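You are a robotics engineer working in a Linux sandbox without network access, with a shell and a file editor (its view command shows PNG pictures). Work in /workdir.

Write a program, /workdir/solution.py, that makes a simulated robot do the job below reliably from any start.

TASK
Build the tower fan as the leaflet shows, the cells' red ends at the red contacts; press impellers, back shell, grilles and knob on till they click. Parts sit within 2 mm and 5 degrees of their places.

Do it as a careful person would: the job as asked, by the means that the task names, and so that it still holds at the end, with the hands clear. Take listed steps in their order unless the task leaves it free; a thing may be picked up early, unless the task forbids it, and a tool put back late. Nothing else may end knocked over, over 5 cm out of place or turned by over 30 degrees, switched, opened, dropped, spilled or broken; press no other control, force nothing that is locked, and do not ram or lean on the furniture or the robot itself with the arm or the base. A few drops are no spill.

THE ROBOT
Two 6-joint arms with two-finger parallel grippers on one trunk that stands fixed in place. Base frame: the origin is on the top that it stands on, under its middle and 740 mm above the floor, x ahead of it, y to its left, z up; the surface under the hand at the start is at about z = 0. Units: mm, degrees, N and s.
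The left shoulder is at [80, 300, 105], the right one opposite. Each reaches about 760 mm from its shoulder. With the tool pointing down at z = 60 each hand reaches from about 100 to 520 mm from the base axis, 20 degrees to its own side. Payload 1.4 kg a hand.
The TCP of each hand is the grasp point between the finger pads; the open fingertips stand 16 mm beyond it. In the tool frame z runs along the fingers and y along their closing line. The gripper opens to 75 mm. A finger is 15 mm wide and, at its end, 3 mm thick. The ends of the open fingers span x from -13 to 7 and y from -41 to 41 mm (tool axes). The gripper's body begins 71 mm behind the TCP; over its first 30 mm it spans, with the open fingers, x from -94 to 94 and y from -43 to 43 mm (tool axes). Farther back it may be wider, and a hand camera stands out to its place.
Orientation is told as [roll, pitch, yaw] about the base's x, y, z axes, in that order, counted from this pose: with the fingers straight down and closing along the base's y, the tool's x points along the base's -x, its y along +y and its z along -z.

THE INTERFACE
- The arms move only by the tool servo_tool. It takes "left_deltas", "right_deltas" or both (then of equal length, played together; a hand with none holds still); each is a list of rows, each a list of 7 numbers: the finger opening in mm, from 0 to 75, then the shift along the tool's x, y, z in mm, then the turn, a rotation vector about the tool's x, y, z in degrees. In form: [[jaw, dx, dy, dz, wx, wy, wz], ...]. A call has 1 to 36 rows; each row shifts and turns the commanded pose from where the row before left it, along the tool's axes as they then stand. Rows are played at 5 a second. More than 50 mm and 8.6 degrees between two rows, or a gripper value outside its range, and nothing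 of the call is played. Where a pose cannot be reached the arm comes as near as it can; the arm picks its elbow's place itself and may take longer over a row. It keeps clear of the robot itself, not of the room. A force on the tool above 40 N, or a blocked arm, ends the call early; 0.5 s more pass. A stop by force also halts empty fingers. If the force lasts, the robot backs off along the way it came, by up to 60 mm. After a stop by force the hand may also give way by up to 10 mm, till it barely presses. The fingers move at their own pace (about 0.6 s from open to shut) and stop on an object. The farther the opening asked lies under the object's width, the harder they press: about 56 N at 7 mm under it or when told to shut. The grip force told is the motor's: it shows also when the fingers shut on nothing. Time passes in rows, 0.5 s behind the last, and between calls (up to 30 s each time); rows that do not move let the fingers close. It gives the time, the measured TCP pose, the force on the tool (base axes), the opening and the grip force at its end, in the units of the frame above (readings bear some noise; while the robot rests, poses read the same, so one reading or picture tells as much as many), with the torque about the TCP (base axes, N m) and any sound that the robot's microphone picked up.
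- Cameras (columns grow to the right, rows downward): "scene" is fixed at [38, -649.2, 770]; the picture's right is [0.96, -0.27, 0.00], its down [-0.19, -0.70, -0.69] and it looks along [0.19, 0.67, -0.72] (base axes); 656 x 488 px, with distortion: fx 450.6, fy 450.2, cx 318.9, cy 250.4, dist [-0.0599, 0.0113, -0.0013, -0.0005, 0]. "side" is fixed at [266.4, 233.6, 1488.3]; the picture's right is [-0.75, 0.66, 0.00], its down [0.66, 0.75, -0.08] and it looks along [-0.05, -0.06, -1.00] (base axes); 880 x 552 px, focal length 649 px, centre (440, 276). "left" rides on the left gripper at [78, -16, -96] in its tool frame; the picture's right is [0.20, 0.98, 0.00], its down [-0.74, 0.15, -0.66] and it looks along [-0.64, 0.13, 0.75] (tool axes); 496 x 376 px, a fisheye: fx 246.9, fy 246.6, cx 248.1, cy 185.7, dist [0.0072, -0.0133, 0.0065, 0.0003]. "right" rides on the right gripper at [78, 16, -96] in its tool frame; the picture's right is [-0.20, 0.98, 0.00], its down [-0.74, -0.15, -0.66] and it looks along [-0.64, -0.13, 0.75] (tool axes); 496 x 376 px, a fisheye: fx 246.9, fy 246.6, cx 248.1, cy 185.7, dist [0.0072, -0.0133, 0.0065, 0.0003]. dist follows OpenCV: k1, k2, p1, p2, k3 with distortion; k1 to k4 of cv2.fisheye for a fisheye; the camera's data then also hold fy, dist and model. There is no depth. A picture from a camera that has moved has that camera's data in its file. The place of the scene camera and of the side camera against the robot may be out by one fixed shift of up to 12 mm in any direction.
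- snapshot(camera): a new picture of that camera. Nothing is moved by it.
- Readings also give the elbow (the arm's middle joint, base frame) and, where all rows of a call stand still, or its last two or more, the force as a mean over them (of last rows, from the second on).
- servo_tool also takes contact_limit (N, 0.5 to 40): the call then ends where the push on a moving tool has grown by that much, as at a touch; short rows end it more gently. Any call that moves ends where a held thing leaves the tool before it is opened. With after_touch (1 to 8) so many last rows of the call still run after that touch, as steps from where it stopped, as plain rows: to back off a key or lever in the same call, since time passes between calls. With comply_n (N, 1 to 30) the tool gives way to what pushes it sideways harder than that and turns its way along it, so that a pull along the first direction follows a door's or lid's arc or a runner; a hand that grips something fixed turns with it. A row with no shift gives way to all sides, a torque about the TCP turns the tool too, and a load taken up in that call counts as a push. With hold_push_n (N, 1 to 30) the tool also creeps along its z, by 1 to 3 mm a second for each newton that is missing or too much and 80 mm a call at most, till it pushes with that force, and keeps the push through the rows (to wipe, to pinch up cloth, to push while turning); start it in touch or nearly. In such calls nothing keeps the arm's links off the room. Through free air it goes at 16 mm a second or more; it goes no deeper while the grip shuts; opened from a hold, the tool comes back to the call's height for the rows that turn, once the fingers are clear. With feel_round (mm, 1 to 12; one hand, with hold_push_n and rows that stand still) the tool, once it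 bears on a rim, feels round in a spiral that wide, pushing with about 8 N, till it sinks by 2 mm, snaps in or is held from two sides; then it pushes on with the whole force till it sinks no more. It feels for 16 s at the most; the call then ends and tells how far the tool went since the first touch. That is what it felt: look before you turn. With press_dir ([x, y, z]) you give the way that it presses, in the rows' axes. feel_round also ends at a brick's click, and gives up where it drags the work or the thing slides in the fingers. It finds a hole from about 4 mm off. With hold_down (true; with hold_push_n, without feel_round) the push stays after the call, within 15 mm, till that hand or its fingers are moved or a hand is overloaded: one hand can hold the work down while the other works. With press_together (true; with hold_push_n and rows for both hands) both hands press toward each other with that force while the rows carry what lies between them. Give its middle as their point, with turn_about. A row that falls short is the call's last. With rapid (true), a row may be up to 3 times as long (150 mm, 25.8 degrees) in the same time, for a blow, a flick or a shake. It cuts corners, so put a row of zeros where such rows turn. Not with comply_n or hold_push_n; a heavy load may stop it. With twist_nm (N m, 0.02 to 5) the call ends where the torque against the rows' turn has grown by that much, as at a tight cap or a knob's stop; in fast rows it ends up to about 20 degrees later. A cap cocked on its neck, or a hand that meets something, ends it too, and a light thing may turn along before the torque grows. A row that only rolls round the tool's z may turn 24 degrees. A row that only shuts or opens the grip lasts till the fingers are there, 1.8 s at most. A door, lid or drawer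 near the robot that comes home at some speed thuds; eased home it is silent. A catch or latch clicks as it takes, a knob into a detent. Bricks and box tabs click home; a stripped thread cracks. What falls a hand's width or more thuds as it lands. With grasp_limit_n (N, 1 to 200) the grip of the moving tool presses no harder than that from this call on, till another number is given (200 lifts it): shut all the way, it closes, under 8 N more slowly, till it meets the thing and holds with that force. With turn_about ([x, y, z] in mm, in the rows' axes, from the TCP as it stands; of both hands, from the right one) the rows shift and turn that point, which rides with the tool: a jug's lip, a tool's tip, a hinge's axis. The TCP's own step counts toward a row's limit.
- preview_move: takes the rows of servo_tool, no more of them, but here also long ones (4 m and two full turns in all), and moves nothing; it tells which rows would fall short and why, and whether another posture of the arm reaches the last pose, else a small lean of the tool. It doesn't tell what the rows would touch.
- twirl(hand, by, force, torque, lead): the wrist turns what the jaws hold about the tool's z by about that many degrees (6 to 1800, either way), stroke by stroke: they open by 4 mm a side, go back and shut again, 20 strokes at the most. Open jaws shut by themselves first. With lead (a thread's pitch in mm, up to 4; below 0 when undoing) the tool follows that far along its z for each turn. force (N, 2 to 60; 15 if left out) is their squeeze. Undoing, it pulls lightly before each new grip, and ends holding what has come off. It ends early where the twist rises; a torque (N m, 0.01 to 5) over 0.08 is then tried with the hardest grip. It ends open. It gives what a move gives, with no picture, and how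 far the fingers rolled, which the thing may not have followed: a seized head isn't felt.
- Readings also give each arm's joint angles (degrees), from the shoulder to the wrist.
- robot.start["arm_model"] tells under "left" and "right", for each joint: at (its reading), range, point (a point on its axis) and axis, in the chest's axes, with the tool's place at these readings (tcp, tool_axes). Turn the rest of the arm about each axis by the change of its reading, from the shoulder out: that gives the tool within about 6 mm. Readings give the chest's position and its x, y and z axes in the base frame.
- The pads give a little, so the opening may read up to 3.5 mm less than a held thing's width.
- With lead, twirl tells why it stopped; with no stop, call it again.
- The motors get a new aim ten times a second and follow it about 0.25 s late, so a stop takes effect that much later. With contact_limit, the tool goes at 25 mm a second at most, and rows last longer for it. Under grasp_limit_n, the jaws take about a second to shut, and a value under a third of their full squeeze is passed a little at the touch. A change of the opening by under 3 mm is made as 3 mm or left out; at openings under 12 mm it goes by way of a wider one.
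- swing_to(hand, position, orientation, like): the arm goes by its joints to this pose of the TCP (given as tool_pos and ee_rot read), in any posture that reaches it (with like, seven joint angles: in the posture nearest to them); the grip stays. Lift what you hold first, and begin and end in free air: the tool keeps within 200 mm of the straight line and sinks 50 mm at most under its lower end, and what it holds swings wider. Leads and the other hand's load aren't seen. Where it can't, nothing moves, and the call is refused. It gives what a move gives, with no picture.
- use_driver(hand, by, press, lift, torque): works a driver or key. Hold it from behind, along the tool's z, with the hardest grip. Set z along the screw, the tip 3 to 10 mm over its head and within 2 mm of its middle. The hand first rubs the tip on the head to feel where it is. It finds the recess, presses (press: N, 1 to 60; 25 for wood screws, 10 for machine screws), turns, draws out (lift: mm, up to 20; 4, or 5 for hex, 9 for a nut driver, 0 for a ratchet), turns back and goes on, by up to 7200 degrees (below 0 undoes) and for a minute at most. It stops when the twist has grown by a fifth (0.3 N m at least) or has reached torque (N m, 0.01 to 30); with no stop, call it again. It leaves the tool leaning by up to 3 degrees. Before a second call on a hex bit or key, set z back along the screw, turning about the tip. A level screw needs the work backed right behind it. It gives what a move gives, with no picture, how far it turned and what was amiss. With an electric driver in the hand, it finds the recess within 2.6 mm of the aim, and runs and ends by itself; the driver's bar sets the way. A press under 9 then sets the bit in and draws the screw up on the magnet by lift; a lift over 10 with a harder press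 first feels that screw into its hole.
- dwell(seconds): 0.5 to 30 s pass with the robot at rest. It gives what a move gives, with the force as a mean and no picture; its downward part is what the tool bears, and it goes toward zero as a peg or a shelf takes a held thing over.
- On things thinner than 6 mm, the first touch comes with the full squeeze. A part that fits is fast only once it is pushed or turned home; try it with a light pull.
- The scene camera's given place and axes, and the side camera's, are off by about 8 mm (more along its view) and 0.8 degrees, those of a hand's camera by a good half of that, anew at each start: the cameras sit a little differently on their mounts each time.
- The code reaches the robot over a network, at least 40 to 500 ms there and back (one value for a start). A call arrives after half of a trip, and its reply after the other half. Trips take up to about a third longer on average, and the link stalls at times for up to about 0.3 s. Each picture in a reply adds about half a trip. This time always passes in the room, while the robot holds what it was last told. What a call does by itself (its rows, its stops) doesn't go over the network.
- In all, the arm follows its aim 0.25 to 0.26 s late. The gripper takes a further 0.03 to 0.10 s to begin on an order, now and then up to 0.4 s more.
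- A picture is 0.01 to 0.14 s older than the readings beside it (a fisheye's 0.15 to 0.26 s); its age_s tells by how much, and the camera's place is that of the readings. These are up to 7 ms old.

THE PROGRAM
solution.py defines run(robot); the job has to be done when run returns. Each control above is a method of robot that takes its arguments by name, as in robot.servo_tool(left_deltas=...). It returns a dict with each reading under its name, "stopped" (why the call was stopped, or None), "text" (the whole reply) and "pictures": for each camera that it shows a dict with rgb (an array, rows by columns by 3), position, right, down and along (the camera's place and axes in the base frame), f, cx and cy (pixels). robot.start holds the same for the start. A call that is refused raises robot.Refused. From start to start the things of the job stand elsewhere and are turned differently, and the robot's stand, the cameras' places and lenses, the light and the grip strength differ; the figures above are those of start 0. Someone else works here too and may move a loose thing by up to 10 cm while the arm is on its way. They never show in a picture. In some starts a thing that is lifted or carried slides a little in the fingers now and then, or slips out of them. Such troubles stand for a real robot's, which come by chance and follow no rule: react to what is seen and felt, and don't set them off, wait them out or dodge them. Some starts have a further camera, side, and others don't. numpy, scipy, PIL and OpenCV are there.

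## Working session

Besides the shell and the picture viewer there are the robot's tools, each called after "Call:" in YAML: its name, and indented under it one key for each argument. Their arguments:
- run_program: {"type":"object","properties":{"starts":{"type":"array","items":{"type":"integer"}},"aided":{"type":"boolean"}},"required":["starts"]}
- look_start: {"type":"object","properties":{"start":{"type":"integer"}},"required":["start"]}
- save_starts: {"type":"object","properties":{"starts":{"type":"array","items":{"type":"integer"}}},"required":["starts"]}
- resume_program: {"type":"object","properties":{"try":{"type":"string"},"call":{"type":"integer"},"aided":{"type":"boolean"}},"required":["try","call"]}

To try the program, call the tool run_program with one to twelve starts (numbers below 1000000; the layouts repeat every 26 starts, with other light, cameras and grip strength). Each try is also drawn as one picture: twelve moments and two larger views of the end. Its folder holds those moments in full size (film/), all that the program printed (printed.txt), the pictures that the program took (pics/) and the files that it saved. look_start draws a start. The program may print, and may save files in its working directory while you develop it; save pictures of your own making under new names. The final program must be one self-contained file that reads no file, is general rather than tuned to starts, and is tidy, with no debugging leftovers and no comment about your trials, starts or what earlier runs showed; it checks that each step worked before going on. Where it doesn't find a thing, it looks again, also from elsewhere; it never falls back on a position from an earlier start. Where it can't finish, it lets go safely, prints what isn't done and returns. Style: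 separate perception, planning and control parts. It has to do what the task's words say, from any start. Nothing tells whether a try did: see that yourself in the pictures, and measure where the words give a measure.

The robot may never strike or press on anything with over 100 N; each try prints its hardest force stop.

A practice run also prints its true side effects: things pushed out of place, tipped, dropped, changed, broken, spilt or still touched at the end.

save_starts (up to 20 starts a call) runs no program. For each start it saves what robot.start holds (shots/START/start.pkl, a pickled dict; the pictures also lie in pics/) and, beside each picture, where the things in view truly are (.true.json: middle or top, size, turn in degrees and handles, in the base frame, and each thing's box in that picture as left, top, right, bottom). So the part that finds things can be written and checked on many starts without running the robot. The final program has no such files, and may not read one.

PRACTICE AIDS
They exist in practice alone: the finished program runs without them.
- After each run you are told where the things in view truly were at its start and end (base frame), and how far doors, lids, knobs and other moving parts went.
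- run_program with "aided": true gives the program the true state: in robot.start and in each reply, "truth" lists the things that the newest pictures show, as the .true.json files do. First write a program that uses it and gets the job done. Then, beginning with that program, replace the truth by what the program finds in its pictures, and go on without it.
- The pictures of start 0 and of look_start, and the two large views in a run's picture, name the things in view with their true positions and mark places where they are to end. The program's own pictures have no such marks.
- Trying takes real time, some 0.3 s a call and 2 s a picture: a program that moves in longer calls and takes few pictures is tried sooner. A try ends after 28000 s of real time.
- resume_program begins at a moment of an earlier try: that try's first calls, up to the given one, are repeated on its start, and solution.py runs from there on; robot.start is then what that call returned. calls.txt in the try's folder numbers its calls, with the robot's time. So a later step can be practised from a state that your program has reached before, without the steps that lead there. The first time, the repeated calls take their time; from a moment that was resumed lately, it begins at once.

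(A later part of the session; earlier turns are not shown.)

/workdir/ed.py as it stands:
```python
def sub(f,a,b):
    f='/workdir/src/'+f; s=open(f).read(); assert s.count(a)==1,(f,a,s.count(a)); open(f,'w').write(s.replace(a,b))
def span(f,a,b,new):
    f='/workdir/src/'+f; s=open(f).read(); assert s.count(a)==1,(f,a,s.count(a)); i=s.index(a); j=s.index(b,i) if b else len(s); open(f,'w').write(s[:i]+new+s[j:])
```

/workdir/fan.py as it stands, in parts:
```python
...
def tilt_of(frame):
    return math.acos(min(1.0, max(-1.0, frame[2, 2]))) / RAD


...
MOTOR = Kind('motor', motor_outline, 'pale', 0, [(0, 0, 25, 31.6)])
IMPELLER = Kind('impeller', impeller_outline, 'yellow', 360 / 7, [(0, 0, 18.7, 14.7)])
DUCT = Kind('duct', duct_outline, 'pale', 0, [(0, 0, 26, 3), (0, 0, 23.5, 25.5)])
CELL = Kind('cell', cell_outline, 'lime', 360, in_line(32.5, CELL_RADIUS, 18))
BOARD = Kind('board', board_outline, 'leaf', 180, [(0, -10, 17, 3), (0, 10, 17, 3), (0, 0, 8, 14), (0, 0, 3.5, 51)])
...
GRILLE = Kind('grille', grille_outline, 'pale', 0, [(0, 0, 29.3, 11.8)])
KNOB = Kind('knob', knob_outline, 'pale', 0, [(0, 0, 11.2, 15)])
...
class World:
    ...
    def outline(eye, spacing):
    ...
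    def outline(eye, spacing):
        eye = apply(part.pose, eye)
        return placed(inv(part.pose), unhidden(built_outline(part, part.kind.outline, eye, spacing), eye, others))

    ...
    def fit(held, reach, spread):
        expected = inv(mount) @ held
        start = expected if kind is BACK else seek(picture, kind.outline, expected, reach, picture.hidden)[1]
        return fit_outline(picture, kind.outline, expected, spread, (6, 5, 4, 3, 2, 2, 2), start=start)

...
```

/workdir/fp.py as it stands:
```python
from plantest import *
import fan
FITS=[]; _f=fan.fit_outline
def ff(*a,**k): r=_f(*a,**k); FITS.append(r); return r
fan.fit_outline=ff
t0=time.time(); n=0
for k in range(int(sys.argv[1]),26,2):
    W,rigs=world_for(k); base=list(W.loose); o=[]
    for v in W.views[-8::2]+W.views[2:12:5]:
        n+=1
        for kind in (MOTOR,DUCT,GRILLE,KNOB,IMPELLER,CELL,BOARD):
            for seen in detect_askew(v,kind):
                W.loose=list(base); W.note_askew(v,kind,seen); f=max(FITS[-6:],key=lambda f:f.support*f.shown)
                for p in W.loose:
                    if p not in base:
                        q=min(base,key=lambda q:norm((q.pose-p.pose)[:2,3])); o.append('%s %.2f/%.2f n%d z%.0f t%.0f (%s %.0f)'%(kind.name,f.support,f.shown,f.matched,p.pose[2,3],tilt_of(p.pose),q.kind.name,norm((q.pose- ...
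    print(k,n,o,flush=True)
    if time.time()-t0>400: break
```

```bash
cd /workdir && cat st4.py && cat build.sh && wc -l src/*.py fan.py best_026.py && cp best_026.py solution.py
```

```text
from dev import *
from stray import CASES,KD,case
for k in (130,137,143,151,153,131,149):
    rigs,V,D,t=case(k); kind=KD[CASES[k]]; c=np.array(t['centre']); S=ck(k,'027',10**6); W=S['world']; R=S['rigs']
    W.loose=[p for p in W.loose if p.kind is not kind or norm(p.pose[:2,3]-c[:2])>40 and any(kind.name in u['name'] and norm(p.pose[:2,3]-u['centre'][:2])<10 and u['centre'][2]<25 for u in V[-1].truth)]
    W.built=[Part(KD[n],p) for n,p in D['built']]; base=list(W.loose); found=[]
    V=[v for v in V if v.tag=='look_further']
    for i,v in enumerate(V[:30]):
        W.loose=list(base)
        for seen in detect_askew(v,kind): W.note_askew(v,kind,seen)
        for p in W.loose[len(base):]: found.append((i,p))
    print(k,len(V),[(i,(apply(p.pose,(0,0,t['size'][2]/2))-c).round().tolist(),round(tilt_of(p.pose))) for i,p in found])
    if found:
        W.loose=[p for p in base if p.kind is not kind]+[found[0][1]]; W.mishaps=[]; t0=time.time(); p=plan_next(W,R,kind)
        print('    plan',p and ('LR'[p.take.rig.side<0],p.take.yaw,p.take.lean,round(p.take.ease),round(p.ease),p.seated,p.frame[:3,3],'hand tilt %.0f'%tilt_of(p.take.tool(grasp_frame(kind,p.part.pose))@DOWN)),'%.1fs'%(time.time()-t0),flush=True)
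d=ck(131,'027',137); W=d['world']; W.doubt[:]=0; W.doubt[map_index(np.array([-60,440,0]))]=1; W.doubt=cv2.dilate(W.doubt,np.ones((9,9))); t0=time.time(); r,a=best_view(W,d['rigs']); print(r.side,a,time.time()-t0)
#!/bin/bash
cd /workdir && cat src/*.py > fan.py && python3 -c "import fan"
   105 src/a_head.py
    75 src/b_kin.py
   118 src/c_pic.py
   193 src/d_shapes.py
   109 src/e_fit.py
    99 src/f_rig.py
   182 src/g_find.py
   321 src/h_world.py
   205 src/k_plan.py
   243 src/l_grasp.py
   221 src/m_arm.py
   430 src/n_job.py
  2301 fan.py
  2228 best_026.py
  6830 total
```

```bash
cd /workdir && cat st5.py && cat stray.py && cat src/e_fit.py
```

```text
from dev import *
import fan
ims=[];lab=[]
FITS=[]; _f=fan.fit_outline
def ff(*a,**k): r=_f(*a,**k); FITS.append(r); return r
fan.fit_outline=ff
for k,kind,c,tags in ((156,DUCT,(326,593,21),'look_further'),(173,IMPELLER,(405,459,16),'look_further'),(172,DUCT,(267,553,21),'take'),(179,IMPELLER,(257,92,16),'take')):
    rigs,V,D=load(k,'029',False); c=np.array(c,float); spot=next(s for a,*s in SPOTS if kind in a)
    V=[v for v in V if v.tag==tags and not v.load and any(kind.name in t['name'] and norm(np.subtract(t['centre'],c))<3 for t in v.truth) and in_view(v.picture,v.camera,c)>.3]
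    V=sorted(V,key=lambda v:norm(v.camera[:3,3]-c))[:4] if tags!='take' else V[:4]
    for v in V:
        eye=v.camera[:3,3]; z=spot[2]; cz=eye+(c-eye)*(z-eye[2])/(c[2]-eye[2]); B=blobs(v,kind.colour,*spot); d=norm(B-cz[:2]) if len(B) else np.array([99])
        FITS.clear(); r=sight_askew(v,kind,[pose(c)@t@flat(0,0,-min(13,z),y) for t in TILTS for y in np.arange(0,kind.period or 1,17)],12,.5)
        f=max(FITS,key=lambda f:f.support*f.shown); T=v.camera@f.seen_at
        print(k,v.n,'dist %.0f blob %.0f'%(norm(eye-c),d.min()),'sup %.2f shown %.2f'%(f.support,f.shown),T[:3,3],round(tilt_of(T)))
        ims.append(crop(v.picture,inv(v.camera)@flat(*c),[(f.seen_at,kind.outline)],r=65,s=1.35,c=(0,0,0))); lab.append('%d %.2f'%(k,f.support))
out(ims,8,lab)
from dev import *
KD={k.name:k for k in KIT}
CASES={130:'impeller',131:'motor',149:'motor',137:'motor',143:'duct',151:'duct',153:'cell',139:'knob'}
def case(k):
    rigs,V,D=load(k,'027',False); name=CASES[k]
    def odd(v):
        c=[t for t in v.truth if name in t['name'] and t['tilt']>(5 if name!='cell' else -1) and (name!='cell' or t['centre'][2]>10 and t['tilt']!=0 and abs(t['centre'][2]-30)>1)]
        return c[0] if c else None
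    t=next(filter(None,map(odd,reversed(V))))
    i0=min(i for i,v in enumerate(V) if odd(v) and norm(np.subtract(odd(v)['centre'],t['centre']))<4)
    return rigs,V[i0:],D,t
if __name__=='__main__':
    ims=[];lab=[]; keep={}
    for k in CASES:
        rigs,V,D,t=case(k); print(k,len(V),t)
        sc=[(float(in_view(v.picture,v.camera,np.array(t['centre'],float)))*300-norm(v.camera[:3,3]-t['centre']),i) for i,v in enumerate(V)]
        good=[i for s,i in sorted(sc,reverse=True) if s>-150]; print('   views',[(i,round(norm(V[i].camera[:3,3]-t['centre']))) for i in good])
        keep[k]=([V[i] for i in sorted(good)],t,D['shell'])
        for i in (good*4)[:4]:
            ims.append(crop(V[i].picture,inv(V[i].camera)@flat(*t['centre']),[],r=40,s=2.2,c=(0,0,0))); lab.append(f'{k} v{i}')
    out(ims,8,lab); pickle.dump(keep,open('cache/stray.pkl','wb'))
# ============================================================ perception: fitting

class Fit:
    """A thing's pose in the camera's frame, and how well the picture bears it out."""

    def __init__(self, seen_at, information, matched, shown, total):
        self.seen_at, self.information, self.matched = seen_at, information, matched
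        self.support = matched / max(shown, 1)
        self.shown = shown / max(total, 1)


def outline_for(outline_of, seen_at, coarseness=1.0):
    eye = inv(seen_at)[:3, 3]
    return outline_of(eye, coarseness * max(1.0, norm(eye) / 120))


def fit_outline(picture, outline_of, expected, spread, reaches, hidden=None, start=None, coarseness=1.0):
    """Fits a thing that is expected at a pose in the camera's frame, give or take a twist of the size spread.

    Blur moves all edges a little toward their darker sides; that shift is fitted along with the pose.
    """
    hidden = picture.hidden if hidden is None else hidden
    seen_at = expected if start is None else start
    prior = np.diag(1 / np.square([*spread, 0.15]))
    for count, reach in enumerate(reaches):
        if count % 3 == 0:
            outline = outline_for(outline_of, seen_at, coarseness)
        offset, strength, slope = match_outline(picture, outline, seen_at, reach, hidden)
        slope = np.hstack([slope, np.ones((len(slope), 1))])
        pull, step = prior @ np.append(twist_of(inv(seen_at) @ expected), 0), np.zeros(7)
        for _ in range(2):
            weight = 0.25 * edge_weights(offset - slope @ step, strength, reach)
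            information = slope.T @ (slope * weight[:, None])
            step = np.linalg.solve(information + prior, slope.T @ (weight * offset) + pull)
        seen_at = moved(seen_at, step[:6])
    matched = np.sum((abs(offset - slope @ step) < 0.85) & (strength > 2.5))
    shared = information[6, :6]
    information = information[:6, :6] - np.outer(shared, shared) / (information[6, 6] + prior[6, 6])
    return Fit(seen_at, information, matched, len(offset), len(outline))


def closing_in(reach):
    """Search widths in pixels, from reach down to the finest."""
    return [max(2, round(reach * 0.72 ** step)) for step in range(3 + round(math.log(reach / 2) / 0.33))]


def seek(picture, outline_of, seen_at, reach, hidden):
    """Shifts a pose across the view, by up to reach pixels, till its outline lies on edges. Gives a score, too."""
    outline = placed(seen_at, outline_for(outline_of, seen_at, 2.0))
    pixels = picture.project(outline[:, :3])
    along = picture.project(outline[:, :3] + 0.01 * outline[:, 3:6]) - pixels
    across = 2 * along[:, ::-1] * (1, -1) / (norm(along)[:, None] + 1e-9)
    steps = 2.0 * np.arange(-math.ceil(reach / 2), math.ceil(reach / 2) + 1)
    shifts = np.stack(np.meshgrid(steps, steps), -1).reshape(-1, 1, 2)
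    change = (picture.sample(pixels + shifts + across) - picture.sample(pixels + shifts - across)) * outline[:, 6:]
    scores = (np.clip(change.sum(2) / 20, -0.5, 1) * (picture.lookup(hidden, pixels + shifts) == 0)).mean(1)
    middle = outline[:, :3].mean(0)
    there = picture.rays(picture.project(middle) + shifts[scores.argmax(), 0]) * norm(middle)
    return scores.max(), pose(there - middle) @ seen_at


# A finger's corners, with y counted outward from its pad: the tip, then up its outer edge, and up its back edge.
FINGER_FRONT = np.array([[4.8, 0, 16.2], [6.4, 1.8, 13.6], [7.0, 6.4, -13.5], [7.4, 23.2, -54.6], [4.5, 23.4, -61.8]])
FINGER_BACK = np.array([[-56.0, 1.7, -43.4], [-8.2, -0.4, 14.1], [4.8, 0, 16.2]])


def finger(corners, jaw, side):
    return (corners + (0, jaw / 2, 0)) * (1, side, 1)


def finger_outline(jaw):
    edges = [FINGER_FRONT, FINGER_BACK] if jaw > 60 else [FINGER_FRONT]
    return np.vstack([polyline(finger(corners, jaw, side), 2, np.multiply(RED, side))
                      for side in (-1, 1) for corners in edges])


def hide_hand(picture, mount):
    """Marks what the hand itself covers in the picture."""
    tool = inv(mount)
    for side in (-1, 1):
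        tip = np.vstack([FINGER_FRONT[:3], FINGER_BACK[1:], (-31, 0, -16)])
        root = np.vstack([FINGER_FRONT[2:], (-31, 0, -16), (-80, 0, -68), (-60, 20, -68), (8, 23, -68), (8, 0, -68)])
        for corners in (tip, root):
            picture.cover(picture.hidden, apply(tool, finger(corners, picture.jaw, side)), 2)
    plate = [(x, y, z) for x, z in ((7, -69), (7, -95), (-40, -69)) for y in np.linspace(-52, 52, 5)]
    picture.cover(picture.hidden, apply(tool, plate), 3)


def fit_mount(pictures, nominal):
    """Where the camera sits on the tool, from the fingers' outlines. Gives the pose and its information matrix."""
    prior = np.diag(1 / np.square([4, 4, 7, 0.5, 0.5, 0.5]))
    best = (-1, nominal, prior)
    for depth in (0, -8, 8):
        mount = moved(nominal, (0, 0, depth, 0, 0, 0))
        for reach in [20] + closing_in(20):
            information, pull, matched = prior.copy(), prior @ twist_of(inv(mount) @ nominal), 0
            for picture in pictures:
                offset, strength, slope = match_outline(picture, finger_outline(picture.jaw), inv(mount), reach,
                                                        picture.hidden)
                weight = edge_weights(offset, strength, reach) * 0.1 / len(pictures)
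                slope = -slope @ adjoint(mount)
                information += slope.T @ (slope * weight[:, None])
                pull += slope.T @ (weight * offset)
                matched += np.sum((abs(offset) < 0.7) & (strength > 2.5))
            mount = moved(mount, np.linalg.solve(information, pull))
        best = max(best, (matched, mount, information), key=lambda found: found[0])
    return best[1:]
```

```bash
cd /workdir && cat src/g_find.py src/h_world.py
```

```text
# ===================================================== perception: finding the parts

CRADLE_HEIGHT = 8.0                                     # a cell may lie in a cradle


@functools.lru_cache(24)
def colour_masks(picture):
    """Which pixels have the table's colour, and which that of some part."""
    light = np.log(picture.rgb + 8)
    tone = np.stack([light[..., 1], light[..., 1] - light[..., 0], light[..., 2] - light[..., 1]], -1)
    brown = (picture.hidden == 0) & (abs(tone[..., 1] + 0.15) < 0.15) & (abs(tone[..., 2] + 0.2) < 0.14)
    table = np.median(tone[brown][::7], 0) if brown.sum() > 3000 else np.array([4.65, -0.13, -0.15])
    bright, green, blue = (tone - table).transpose(2, 0, 1)
    return {'table': (abs(bright) < 0.45) & (abs(green) < 0.1) & (abs(blue) < 0.11),
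            'pale': (bright > 0.22) & (blue > 0.02) & (blue < 0.4) & (green > 0) & (green < 0.35),
            'slate': (bright < -0.2) & (abs(green + blue - 0.37) < 0.22) & (abs(green - blue) < 0.2),
            'yellow': (blue < -0.4) & (green < 0.12) & (green > -0.35),
            'lime': (blue < -0.17) & (green > 0.14) & (bright > 0.15),
            'leaf': (green > 0.35) & (blue < 0.05) & (bright < 0.4),
            'blue': green + blue > 0.7}


def from_above(view, colour, places):
    """Which of the places show the colour, and which are in plain sight."""
    points = apply(inv(view.camera), places)
    pixels = view.picture.project(points)
    plain = (view.picture.lookup(view.picture.hidden, pixels) == 0) & (points[..., 2] > 0)
    return view.picture.lookup(colour_masks(view.picture)[colour], pixels) & plain, plain


def grid(centre, half, cell, z):
    steps = cell * np.arange(-round(half / cell), round(half / cell) + 1)
    return np.stack(np.broadcast_arrays(centre[0] + steps[:, None], centre[1] + steps, z), -1)


def spread_over(values, kernel):
    return cv2.filter2D(values.astype(np.float32), -1, kernel.astype(np.float32), borderType=cv2.BORDER_CONSTANT)


def blue_bars(view):
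    """Rough poses of the blue bars of a shell's size in a view, the likeliest first."""
    places, patch = grid(view.camera[:2, 3], 450, 6, 30), grid((0, 0), SHELL_END + 30, 6, 0)
    blue, plain = from_above(view, 'blue', places)
    if blue.sum() < 70:
        return []
    yaws, scores = np.arange(0, 180, 6), []
    for yaw in yaws:
        along, across, _ = abs(patch @ rot((0, 0, yaw))).transpose(2, 0, 1)
        inside, around = (along < SHELL_END) & (across < SHELL_HALF), (along < SHELL_END + 25) & (across < 50)
        scores.append(spread_over(blue, 2.7 * inside - around) - spread_over(plain, 0.7 * inside))
    best, which = np.max(scores, 0), np.argmax(scores, 0)
    bars = []
    while len(bars) < 2 and best.max() > 60:
        at = np.unravel_index(best.argmax(), best.shape)
        bars.append(flat(*places[at][:2], 0, yaws[which[at]]))
        local = apply(inv(bars[-1]), places)
        best[(abs(local[..., 0]) < 2 * SHELL_END) & (abs(local[..., 1]) < 55)] = 0
    return bars


def fit_bar(view, outline_of, guesses, spread=(25, 15, 12, 3, 3, 5)):
    """The best fit of a shell's outline, starting from each of some rough poses."""
    world = inv(view.camera)
    rough = [fit_outline(view.picture, outline_of, world @ guess, spread, (14, 11, 8, 6, 4, 3), coarseness=3)
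             for guess in guesses]
    best = max(rough, key=lambda fit: fit.matched * fit.support)
    return fit_outline(view.picture, outline_of, best.seen_at, spread, (6, 4, 3, 2))


def find_shell(views, outline_of, z, taken=None):
    """A shell's rough pose, from views that may be out by some degrees, or None. It isn't near the pose taken."""
    found = []
    for view in sorted(views, key=lambda view: -colour_masks(view.picture)['blue'].sum()):
        for bar in blue_bars(view):
            if taken is not None and abs((inv(taken) @ bar)[1, 3]) < 45:
                continue
            fit = fit_bar(view, outline_of, [bar @ flat(x, 0, z, yaw) for yaw in (0, 180) for x in (0, -30, 30)])
            if fit.support > 0.8 and fit.shown > 0.3:
                found.append((fit.shown * fit.support ** 8, levelled(view.camera @ fit.seen_at, z)))
                if fit.support > 0.92 and fit.shown > 0.5:
                    return found[-1][1]
    return max(found, key=lambda item: item[0])[1] if found else None


def sight_front_shell(view, shell, widely):
    """A fit of the empty front shell near its known pose, or None."""
    shifts = itertools.product((0, -25, 25), (0, -20, 20)) if widely else [(0, 0)]
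    fit = fit_bar(view, front_outline, [shell @ flat(x, y) for x, y in shifts])
    near = norm((view.camera @ fit.seen_at - shell)[:3, 3]) < (45 if widely else 15)
    return fit if near and fit.support > 0.72 and fit.shown > 0.2 else None


def levelled(frame, z):
    return flat(frame[0, 3], frame[1, 3], z, yaw_of(frame))


def sight(view, kind, guess, doubt, yaws=(0,), hidden=None):
    """The best fit of a part that lies level, within doubt mm of the guess and turned by one of the yaws."""
    picture, world = view.picture, inv(view.camera)
    hidden = picture.hidden if hidden is None else hidden
    if kind is BACK:                                    # its outline fits fairly well when it is one hole out, too
        pitch = WELLS[1] - WELLS[0]
        return fit_bar(view, kind.outline, [guess @ flat(x, 0) for x in (0, -pitch, pitch)], (doubt, doubt, 3, 1, 1, 3))
    reach = doubt * picture.focal[0] / norm((world @ guess)[:3, 3])
    starts = sorted((seek(picture, kind.outline, world @ guess @ flat(0, 0, 0, yaw), reach, hidden) for yaw in yaws),
                    key=lambda start: -start[0])
    fits = [fit_outline(picture, kind.outline, world @ levelled(view.camera @ start, guess[2, 3]),
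                        (doubt, doubt, 1 + doubt / 6, 0.4, 0.4, 8), (5, 4, 3, 2, 2), hidden, start)
            for _, start in starts[:2]]
    return max(fits, key=lambda fit: fit.support)


def blobs(view, colour, inner, outer, z, least):
    """Places where a ring or spot of the colour, with these radii and at that height, stands out."""
    places = grid(view.camera[:2, 3], 340, 3.5, z)
    (coloured, plain), (table, _) = from_above(view, colour, places), from_above(view, 'table', places)
    radius = norm(grid((0, 0), outer + 30, 3.5, 0))
    within, around, beyond = (radius >= inner) & (radius <= outer), abs(radius - outer - 14) < 4, radius > outer + 16

    def share(mask, kernel):
        return spread_over(mask, kernel) / (spread_over(plain, kernel) + 0.05 * kernel.sum())

    likely = (spread_over(plain, within) > 0.6 * within.sum()) & (share(table, beyond) > 0.15)
    score = cv2.GaussianBlur((share(coloured, within) - 1.2 * share(coloured, around)) * likely, (0, 0), 0.7)
    return places[(score > least) & (score >= cv2.dilate(score, (radius < outer + 6).astype(np.uint8))), :2]


# Kinds that look alike from afar, and the inner radius, outer radius, height and least contrast of their spot.
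SPOTS = [((MOTOR, DUCT, GRILLE), 14, 25, 22, 0.17), ((KNOB,), 0, 11, 12, 0.5), ((IMPELLER,), 0, 16, 7, 0.35),
         ((CELL,), 0, 16, 12, 0.25), ((BOARD,), 0, 20, 1, 0.2)]


def detect(view, kinds):
    """The small parts of these kinds that a view shows plainly, as (kind, pose, merit)."""
    found = []
    for alike, *spot in SPOTS:
        if not set(alike) & set(kinds):
            continue
        for x, y in blobs(view, alike[0].colour, *spot):
            tries = [(kind, sight(view, kind, flat(x, y, CRADLE_HEIGHT / 2 * (kind is CELL)), 12,
                                  np.arange(0, kind.period or 1, 10))) for kind in alike]
            kind, fit = max(tries, key=lambda tried: tried[1].support)
            seen = view.camera @ fit.seen_at
            if kind in kinds and fit.support > 0.7 and fit.shown > 0.6 and abs(seen[2, 3]) < 12 and tilt_of(seen) < 3:
                found.append((kind, seen, fit.support ** 3 * fit.shown * 200 / norm(fit.seen_at[:3, 3])))
    return found


TILTS = [pose(turn=tilt * rot((0, 0, 360 * way / ways))[:, 0]) for tilt, ways in ((0, 1), (20, 6), (40, 10))
         for way in range(ways)]


def unrolled(cell):
    """A cell's pose, turned about its axis till its y is level."""
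    axis = cell @ CELL_AXIS
    return axis @ flat(0, 0, 0, bearing(axis[2])) @ inv(CELL_AXIS)


def sight_askew(view, kind, guesses, doubt, enough=0.78):
    """The pose of a part that may lie tilted, within doubt mm and degrees of one of the guesses, or None."""
    picture, world = view.picture, inv(view.camera)
    reach = doubt * picture.focal[0] / norm((world @ guesses[0])[:3, 3])
    starts = sorted((seek(picture, kind.outline, world @ guess, reach, picture.hidden) for guess in guesses),
                    key=lambda start: -start[0])
    fit = max((fit_outline(picture, kind.outline, start, [doubt] * 6, (7, 6, 5, 4, 3, 3, 2, 2, 2))
               for _, start in starts[:6]), key=lambda fit: fit.support * fit.shown)
    seen = view.camera @ fit.seen_at
    seen = unrolled(seen) if kind is CELL else seen
    return seen if fit.support > enough and fit.shown > 0.6 and -4 < seen[2, 3] < 70 and tilt_of(seen) < 50 else None


def detect_askew(view, kind):
    """For each spot of a small kind's colour in a view, the pose of such a part there, at any height, or None."""
    eye = view.camera[:3, 3]
    for spot in (spot for alike, *spot in SPOTS if kind in alike):
        for x, y in blobs(view, kind.colour, *spot):
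            ray = (x, y, spot[2]) - eye
            guesses = [pose(eye + ray * (z - eye[2]) / ray[2]) @ tilt @ flat(0, 0, -spot[2], yaw)
                       for z in (22, 48) for tilt in TILTS for yaw in np.arange(0, kind.period or 1, 17)]
            yield sight_askew(view, kind, guesses, 12)


# ===================================================== perception: the model of the room

MAP_CELL = 8.0
MAP = np.stack(np.broadcast_arrays(np.arange(-300, 900, MAP_CELL)[:, None], np.arange(-960, 960, MAP_CELL), 0.0), -1)
LEAFLET_HALF, LEAFLET_TOP, LEAFLET_LEAN = 214, 270, 31  # it faces the robot and leans away from it
WALL_GAP = 14.0                                         # between the table's edge and a wall

# A post (x, y, radius, top) is an upright cylinder on the table. These are the feet of the mast and the arms.
FIXTURES = np.array([(0, 0, 56, 57), (0, 0, 34, 116)]
                    + [(ARM_BASE[0], side * ARM_BASE[1] + y, 45, 59) for side in (-1, 1) for y in range(-72, 73, 24)])


@dataclass(eq=False)
class Part:
    """A part, with its pose on the table or, once it is built in, in the front shell's frame."""
    kind: Kind
    pose: np.ndarray
    merit: float = 1.0

    @property
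    def askew(self):
        """Whether a loose part lies tilted or on top of something, as one may that has fallen."""
        least = 13 if self.kind is CELL else 5
        return tilt_of(self.pose) > least or self.pose[2, 3] > least + 10


def bodies_at(posts, frame):
    """Posts moved to a level frame."""
    return [(*apply(frame, (x, y, 0))[:2], radius, top + frame[2, 3]) for x, y, radius, top in posts]


def overlap(first, second):
    if first.askew or second.askew:
        return 0
    a, b = (np.array(bodies_at(part.kind.bodies, part.pose)) for part in (first, second))
    return (a[:, None, 2] + b[:, 2] - norm(a[:, None, :2] - b[:, :2])).max()


def map_index(points):
    at = np.clip(np.rint((np.asarray(points)[..., :2] - MAP[0, 0, :2]) / MAP_CELL), 0, np.array(MAP.shape[:2]) - 1)
    return at[..., 0].astype(int), at[..., 1].astype(int)


def distance_from(mask):
    return MAP_CELL * cv2.distanceTransform((~mask).astype(np.uint8), cv2.DIST_L2, 5)


def corner_distance(first, second):
    """The distance from a body, given those from two of its faces; below 0 inside."""
    return np.hypot(np.maximum(first, 0), np.maximum(second, 0)) + np.minimum(np.maximum(first, second), 0)


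def in_view(picture, camera, places):
    """How well, from 0 to 1, a camera at a pose shows each of the places."""
    points = apply(inv(camera), places)
    return np.clip((370 - norm(points)) / 120, 0, 1) * (picture.lookup(picture.hidden, picture.project(points)) == 0)


class World:
    """What is known of the table and the things on it."""

    def __init__(self):
        self.shell = None
        self.loose, self.built = [], []
        self.views = []
        self.table = self.edges = self.leaflet = self.clutter = None
        self.doubt = np.ones(MAP.shape[:2])             # how well a part may lie unseen at each place
        self.mishaps = []                               # (rig, tool's pose, weight) where a step did not work

    def draw_map(self):
        """Maps the bare table and its edges, the leaflet, and slate-grey low things such as the cells' cradle."""
        table, pale, slate, seen = sums = np.zeros((4, *MAP.shape[:2]))
        for view in self.views:
            masks = [from_above(view, colour, MAP) for colour in ('table', 'pale', 'slate')]
            nearness = np.minimum(1, 300 / norm(MAP - view.camera[:3, 3])) ** 3
            sums += nearness * [*(mask for mask, _ in masks), masks[0][1]]
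        self.table = table > 0.5 * pale + 0.05
        plain = table > 0.45 * seen + 0.02
        xs, ys = MAP[plain.sum(1) > 30, 0, 0], MAP[0, plain.sum(0) > 30, 1]
        self.edges = np.array([[xs[0], ys[0]], [xs[-1], ys[-1]]])
        ahead, aside, _ = grid((0, 0), LEAFLET_HALF + 40, MAP_CELL, 0).transpose(2, 0, 1)
        inside, near = (ahead >= 0) & (abs(aside) < LEAFLET_HALF), abs(ahead + 1) < 32
        score = spread_over((table - pale) / (seen + 0.02), near * (1.0 - 2 * inside))
        score[MAP[..., 0] > self.edges[1, 0] - 60] = 0
        self.leaflet = MAP[np.unravel_index(score.argmax(), score.shape)][:2] - (MAP_CELL / 2, 0)
        low = (slate > 0.6 * seen) & (self.inside(MAP) > 15) & (MAP[..., 0] > ARM_BASE[0] + 50)
        low &= (abs(apply(inv(self.shell), MAP)) > (SHELL_END + 30, 45, 99)).any(2)
        low = cv2.morphologyEx(low.astype(np.uint8), cv2.MORPH_OPEN, np.ones((3, 3), np.uint8)) > 0
        self.clutter = [(x, y, 0.7 * MAP_CELL, CRADLE_HEIGHT + 3) for x, y, _ in MAP[low]]

    def from_leaflet(self, points):
        x, y, z = np.moveaxis(points, -1, 0)
        front = (self.leaflet[0] - x) * math.cos(LEAFLET_LEAN * RAD) + z * math.sin(LEAFLET_LEAN * RAD)
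        return corner_distance(front, abs(y - self.leaflet[1]) - LEAFLET_HALF)

    def headroom(self, points):
        """How far each point is from the leaflet, and from walls at the table's far edge and sides."""
        to_walls = np.minimum((self.edges[1] - points[:, :2]).min(1), points[:, 1] - self.edges[0, 1]) + WALL_GAP
        return np.minimum(to_walls, corner_distance(self.from_leaflet(points), points[:, 2] - LEAFLET_TOP))

    def inside(self, places):
        """How far each place is from the table's edges and the leaflet; below 0 beyond them."""
        to_edges = np.minimum(places[..., :2] - self.edges[0], self.edges[1] - places[..., :2]).min(-1)
        return np.minimum(to_edges, self.from_leaflet(places))

    def start_over(self):
        """Forgets the loose parts, and finds the back shell anew."""
        self.loose, self.doubt = [], np.ones(MAP.shape[:2])
        self.seek_back_shell(self.views)

    def seek_back_shell(self, views):
        back = find_shell(views, back_outline, 0, self.shell)
        if back is not None and not any(part.kind is BACK for part in self.built):
            self.loose = [part for part in self.loose if part.kind is not BACK] + [Part(BACK, back, 9)]

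    def take_stock(self, view):
        """Takes in the small parts that a view shows, and forgets those in whose place it shows bare table."""
        for part in list(self.loose):
            spots = apply(part.pose, [(x + radius * 0.6 * math.cos(angle), y + radius * 0.6 * math.sin(angle), top / 2)
                                      for x, y, radius, top in part.kind.bodies for angle in range(6)])
            bare = from_above(view, 'table', spots)[0].mean()
            if bare > 0.9 and in_view(view.picture, view.camera, spots).min() > 0.9:
                self.lose(part, part.pose)
        self.doubt *= 1 - 0.8 * in_view(view.picture, view.camera, MAP)
        for found in detect(view, KIT):
            self.note(*found)
        self.weed_out()

    def lose(self, part, frame):
        """Takes in that a part is somewhere round a frame, or farther off."""
        self.loose = [other for other in self.loose if other is not part]
        self.doubt += 0.1 + 3 * (norm(MAP - frame[:3, 3]) < 140)

    def note(self, kind, seen, merit):
        """Takes in that a part was seen at a pose, and gives the part."""
        for part in self.loose:
            if part.kind is kind and norm((part.pose - seen)[:2, 3]) < 17:
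                if merit > part.merit / 2 and not part.askew:
                    turns = round(wrap(yaw_of(part.pose) - yaw_of(seen)) / (kind.period or 360))
                    part.pose = levelled(seen @ flat(0, 0, 0, turns * kind.period), lying_height(kind, seen))
                part.merit += merit
                return part
        self.loose.append(Part(kind, levelled(seen, lying_height(kind, seen)), merit))
        return self.loose[-1]

    def note_askew(self, view, kind, seen):
        """Takes in a part that was seen lying askew, unless a known one of its looks is in that line of sight."""
        if seen is not None and Part(kind, seen).askew:
            known = [part.pose for part in self.loose if part.kind.colour == kind.colour]
            known += [self.shell @ part.pose for part in self.built if part.kind is kind]
            ray, *others = (apply(frame, (0, 0, 12)) - view.camera[:3, 3] for frame in [seen] + known)
            if all(norm(np.cross(ray, other)) > 16 * norm(ray) for other in others):
                self.loose.append(Part(kind, seen))
                self.weed_out()

    def weed_out(self):
        """Forgets parts that lie off the table, or where another one or the front shell is."""
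        kept = [Part(BACK, levelled(self.shell, 0))]
        for part in sorted(self.loose, key=lambda part: -part.merit * (0.3 if part.kind is KNOB else 1)):
            if self.inside(part.pose[:3, 3]) > -5 and all(overlap(part, other) < 12 for other in kept):
                kept.append(part)
        self.loose = kept[1:]

    def of_kind(self, kind):
        return [part for part in self.loose if part.kind is kind]

    def lacks(self, kind):
        """Whether fewer parts of a kind are well known than the fan needs."""
        return sum(part.kind is kind and part.merit > 0.45 for part in self.loose + self.built) < KIT[kind]

    def blame(self, rig, tool):
        """How like a pose of an arm's tool is to those where a step did not work."""
        return sum(weight * math.exp(-norm(twist_of(inv(tool) @ other) / (25, 25, 25, 14, 14, 30)) ** 2)
                   for blamed, other, weight in self.mishaps if blamed is rig)

    def posts(self, without=None):
        """All low things on the table."""
        rows = self.clutter + bodies_at(in_line(SHELL_END + 3, 32, 0) + in_line(SHELL_END + 26, 38, -15), self.shell)
        for part in self.built:
            rows += bodies_at(part.kind.bodies, self.shell @ part.pose)
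        for part in self.loose:
            rows += bodies_at(part.kind.bodies, part.pose) if part is not without else []
        return np.array(rows)


def lying_height(kind, seen):
    return CRADLE_HEIGHT if kind is CELL and seen[2, 3] > CRADLE_HEIGHT / 2 else 0.0


def sight_part(view, part, doubt):
    """A fit of a loose part near its known pose, or None if it isn't plainly seen there."""
    middle = apply(inv(view.camera), part.pose[:3, 3])
    if part.kind is not BACK and view.picture.lookup(view.picture.hidden, view.picture.project(middle)):
        return None
    fit = sight(view, part.kind, part.pose, doubt, (0, -17, 17) if part.kind is IMPELLER else (0,))
    enough = 0.72 if part.kind.colour in ('pale', 'blue') else 0.57
    return fit if fit.support > enough and fit.shown > (0.25 if part.kind is BACK else 0.6) else None


def in_cradle(view, cell):
    """Whether the cradle shows right beside a cell at a pose."""
    strips = ([(x, side * y, -6) for x in range(-12, 13, 3) for y in range(13, 22)] for side in (-1, 1))
    return any(from_above(view, 'slate', apply(cell, strip))[0].mean() > 0.55 for strip in strips)


def locate(view, part, doubt):
    """The pose of a loose part as a close view shows it, or None. It is level unless the part lies askew."""
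    if part.askew:
        return sight_askew(view, part.kind, [part.pose], doubt, 0.6)
    eye = view.camera[:3, 3]
    for z in (CRADLE_HEIGHT, 0) if part.kind is CELL else (0,):
        fit = sight_part(view, Part(part.kind, levelled(part.pose, z)), doubt)
        if fit:
            seen = view.camera @ fit.seen_at
            there = flat(*eye + (seen[:3, 3] - eye) * (z - eye[2]) / (seen[2, 3] - eye[2]), yaw_of(seen))
            if z == 0 or in_cradle(view, there):
                spread = (3, 3, 0.5 if part.kind is CELL else 1, 0.4, 0.4, 3)
                fit = fit_outline(view.picture, part.kind.outline, inv(view.camera) @ there, spread, (4, 3, 2, 2))
                seen = view.camera @ fit.seen_at
                return levelled(seen, seen[2, 3])
    return None


def calibrate_on_parts(world, rigs, sightings):
    """Refines the rigs, the shell's pose and the parts' poses together; sightings are those of the shell."""
    marks = [part for part in world.loose if part.kind is not CELL]
    sightings = sightings + [(view, part, fit) for view in world.views for part in marks
                             if norm(part.pose[:3, 3] - view.camera[:3, 3]) < 340
                             for fit in [sight_part(view, part, 8)] if fit]
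    places = {'shell': world.shell, **{part: part.pose for part in marks}}
    calibrate(rigs, places, sightings, 5)
    world.shell = places['shell']
    for part in marks:
        part.pose = places[part]


def built_outline(part, outline_of, eye, spacing):
    """A built-in part's outline in the front shell's frame."""
    return placed(part.pose, outline_of(apply(inv(part.pose), eye), spacing))


def unhidden(rows, eye, built):
    """An outline in the front shell's frame, without what the shell and the parts in it hide."""
    closed = any(part.kind is BACK for part in built)
    rows = rows[rows[:, 2] > -4]
    for part in built:
        for x, y, radius, top in part.kind.bodies if not closed or part.kind is GRILLE else []:
            rows = in_sight(rows, eye, [(-1, radius - 0.3, 0.5, top - 0.8)], part.pose @ flat(x, y))
    return rows


def assembly_outline(built, floor):
    """The outline function of the front shell with the parts that are built into it, from the height floor up."""
    def free_of(kind):
        return [x for x in WELLS if not any(p.kind is kind and abs(p.pose[0, 3] - x) < 20 for p in built)]

    def outline(eye, spacing):
        back = [part for part in built if part.kind is BACK]
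        if back:
            shown = [part for part in built if part.kind is GRILLE]
            rows = [built_outline(back[0], functools.partial(back_outline, collars=free_of(GRILLE)), eye, spacing)]
        else:
            shown = [part for part in built if part.kind in (DUCT, BOARD)
                     or part.kind is MOTOR and any(abs(part.pose[0, 3] - x) < 20 for x in free_of(DUCT))]
            rows = [front_outline(eye, spacing, free_of(MOTOR))]
        rows = np.vstack(rows + [built_outline(part, part.kind.outline, eye, spacing) for part in shown])
        return unhidden(rows[rows[:, 2] > floor], eye, built)

    return outline


def fit_assembly(view, shell, built, hidden, covered):
    """A fit of the assembly near its known pose. If the back shell covers it, only the ducts' tops count."""
    return fit_outline(view.picture, assembly_outline(built, COLLAR_FOOT if covered else -4), inv(view.camera) @ shell,
                       (2, 2, 1, 0.4, 0.4, 0.25 if covered else 0.5), (8, 6, 4, 3, 2, 2), hidden)


def sits(view, shell, part, built):
    """Whether a view shows a part at its pose in the shell, beside the others that are built in."""
    others = [other for other in built if part.kind is not BACK and norm((other.pose - part.pose)[:2, 3]) > 10]

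    def outline(eye, spacing):
        eye = apply(part.pose, eye)
        return placed(inv(part.pose), unhidden(built_outline(part, part.kind.outline, eye, spacing), eye, others))

    expected = inv(view.camera) @ shell @ part.pose
    fit = fit_outline(view.picture, outline, expected, (1, 1, 2, 1, 1, 5), (7, 5, 4, 3, 2, 2))
    off = inv(expected) @ fit.seen_at
    return fit.support > 0.4 and norm(off[:2, 3]) < 2.3 and abs(off[2, 3]) < 3 and tilt_of(off) < 4


def fit_held(picture, kind, mount, gripped):
    """A fit of a held part near its pose as it was gripped or, if that is clearly better, slid or tilted."""
    def fit(held, reach, spread):
        expected = inv(mount) @ held
        start = expected if kind is BACK else seek(picture, kind.outline, expected, reach, picture.hidden)[1]
        return fit_outline(picture, kind.outline, expected, spread, (6, 5, 4, 3, 2, 2, 2), start=start)

    close = fit(gripped, 8, (2.5, 2.5, 1.2, 0.7, 0.7, 6))
    if close.support > 0.88:
        return close
    wide = max((fit(pose((0, 0, slide), (0, tilt, 0)) @ gripped @ flat(0, 0, 0, yaw), 14, (4, 4, 2.5, 2.5, 2.5, 8))
                for slide in (0, 5) for tilt in (0, -7, 7) for yaw in ((0, -17, 17) if kind is IMPELLER else (0,))),
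               key=lambda fit: fit.support)
    return wide if wide.support > close.support + 0.12 else close


def hiding(picture, kind, seen_at):
    """What the hand and a held part cover in a picture. The back shell leaves a view through its collars."""
    def covered(rings, margin):
        mask = np.zeros_like(picture.hidden)
        picture.cover(mask, apply(seen_at, np.vstack(rings)[:, :3]), margin)
        return mask

    rims = [ring(radius, z, 4, ANY, x, y) for x, y, radius, top in kind.bodies for z in (0, top)]
    hidden = np.max([covered(rims[first:first + 4], 3) for first in range(0, max(1, len(rims) - 2), 2)], 0)
    for x in WELLS if kind is BACK else []:
        hidden &= 1 - np.min([covered([ring(22, z, 2, ANY, x)], 0) for z in (COLLAR_TOP, COLLAR_FOOT)], 0)
    return hidden | picture.hidden
```

```bash
cd /workdir && export OMP_NUM_THREADS=1 && python3 -c "
import fan, numpy as np
from fan import *
for k in (MOTOR,DUCT,GRILLE,KNOB,IMPELLER,CELL,BOARD):
    print(k.name,[len(k.outline(np.array([d*.5,d*.2,d*.84]),max(1,d/120))) for d in (120,160,200,260,320)])
"
```

```text
motor [272, 208, 168, 130, 108]
duct [300, 225, 181, 139, 112]
grille [347, 264, 212, 164, 134]
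knob [178, 134, 108, 83, 68]
impeller [186, 137, 111, 90, 70]
cell [165, 123, 98, 76, 59]
board [180, 133, 109, 83, 67]
```

```bash
cd /workdir && export OMP_NUM_THREADS=1 && python3 - <<'E'
from ed import *
sub('g_find.py','''    return seen if fit.support > enough and fit.shown > 0.6 and -4 < seen[2, 3] < 70 and tilt_of(seen) < 50 else None
''','''    plain = fit.support > enough and fit.shown > 0.6 and fit.matched > 48
    return seen if plain and -4 < seen[2, 3] < 70 and tilt_of(seen) < 50 else None
''')
E
./build.sh && awk 'length>120' fan.py | wc -l && (timeout 560 python3 fp.py 0 > o1.txt 2>&1 & timeout 560 python3 fp.py 1 > o2.txt 2>&1; wait; cat o1.txt o2.txt)
```

```text
0
0 6 []
2 12 []
4 18 []
6 24 []
8 30 []
10 36 []
12 42 []
14 48 []
1 6 []
3 12 []
5 18 []
7 24 []
9 30 []
11 36 []
13 42 []
15 48 []
```

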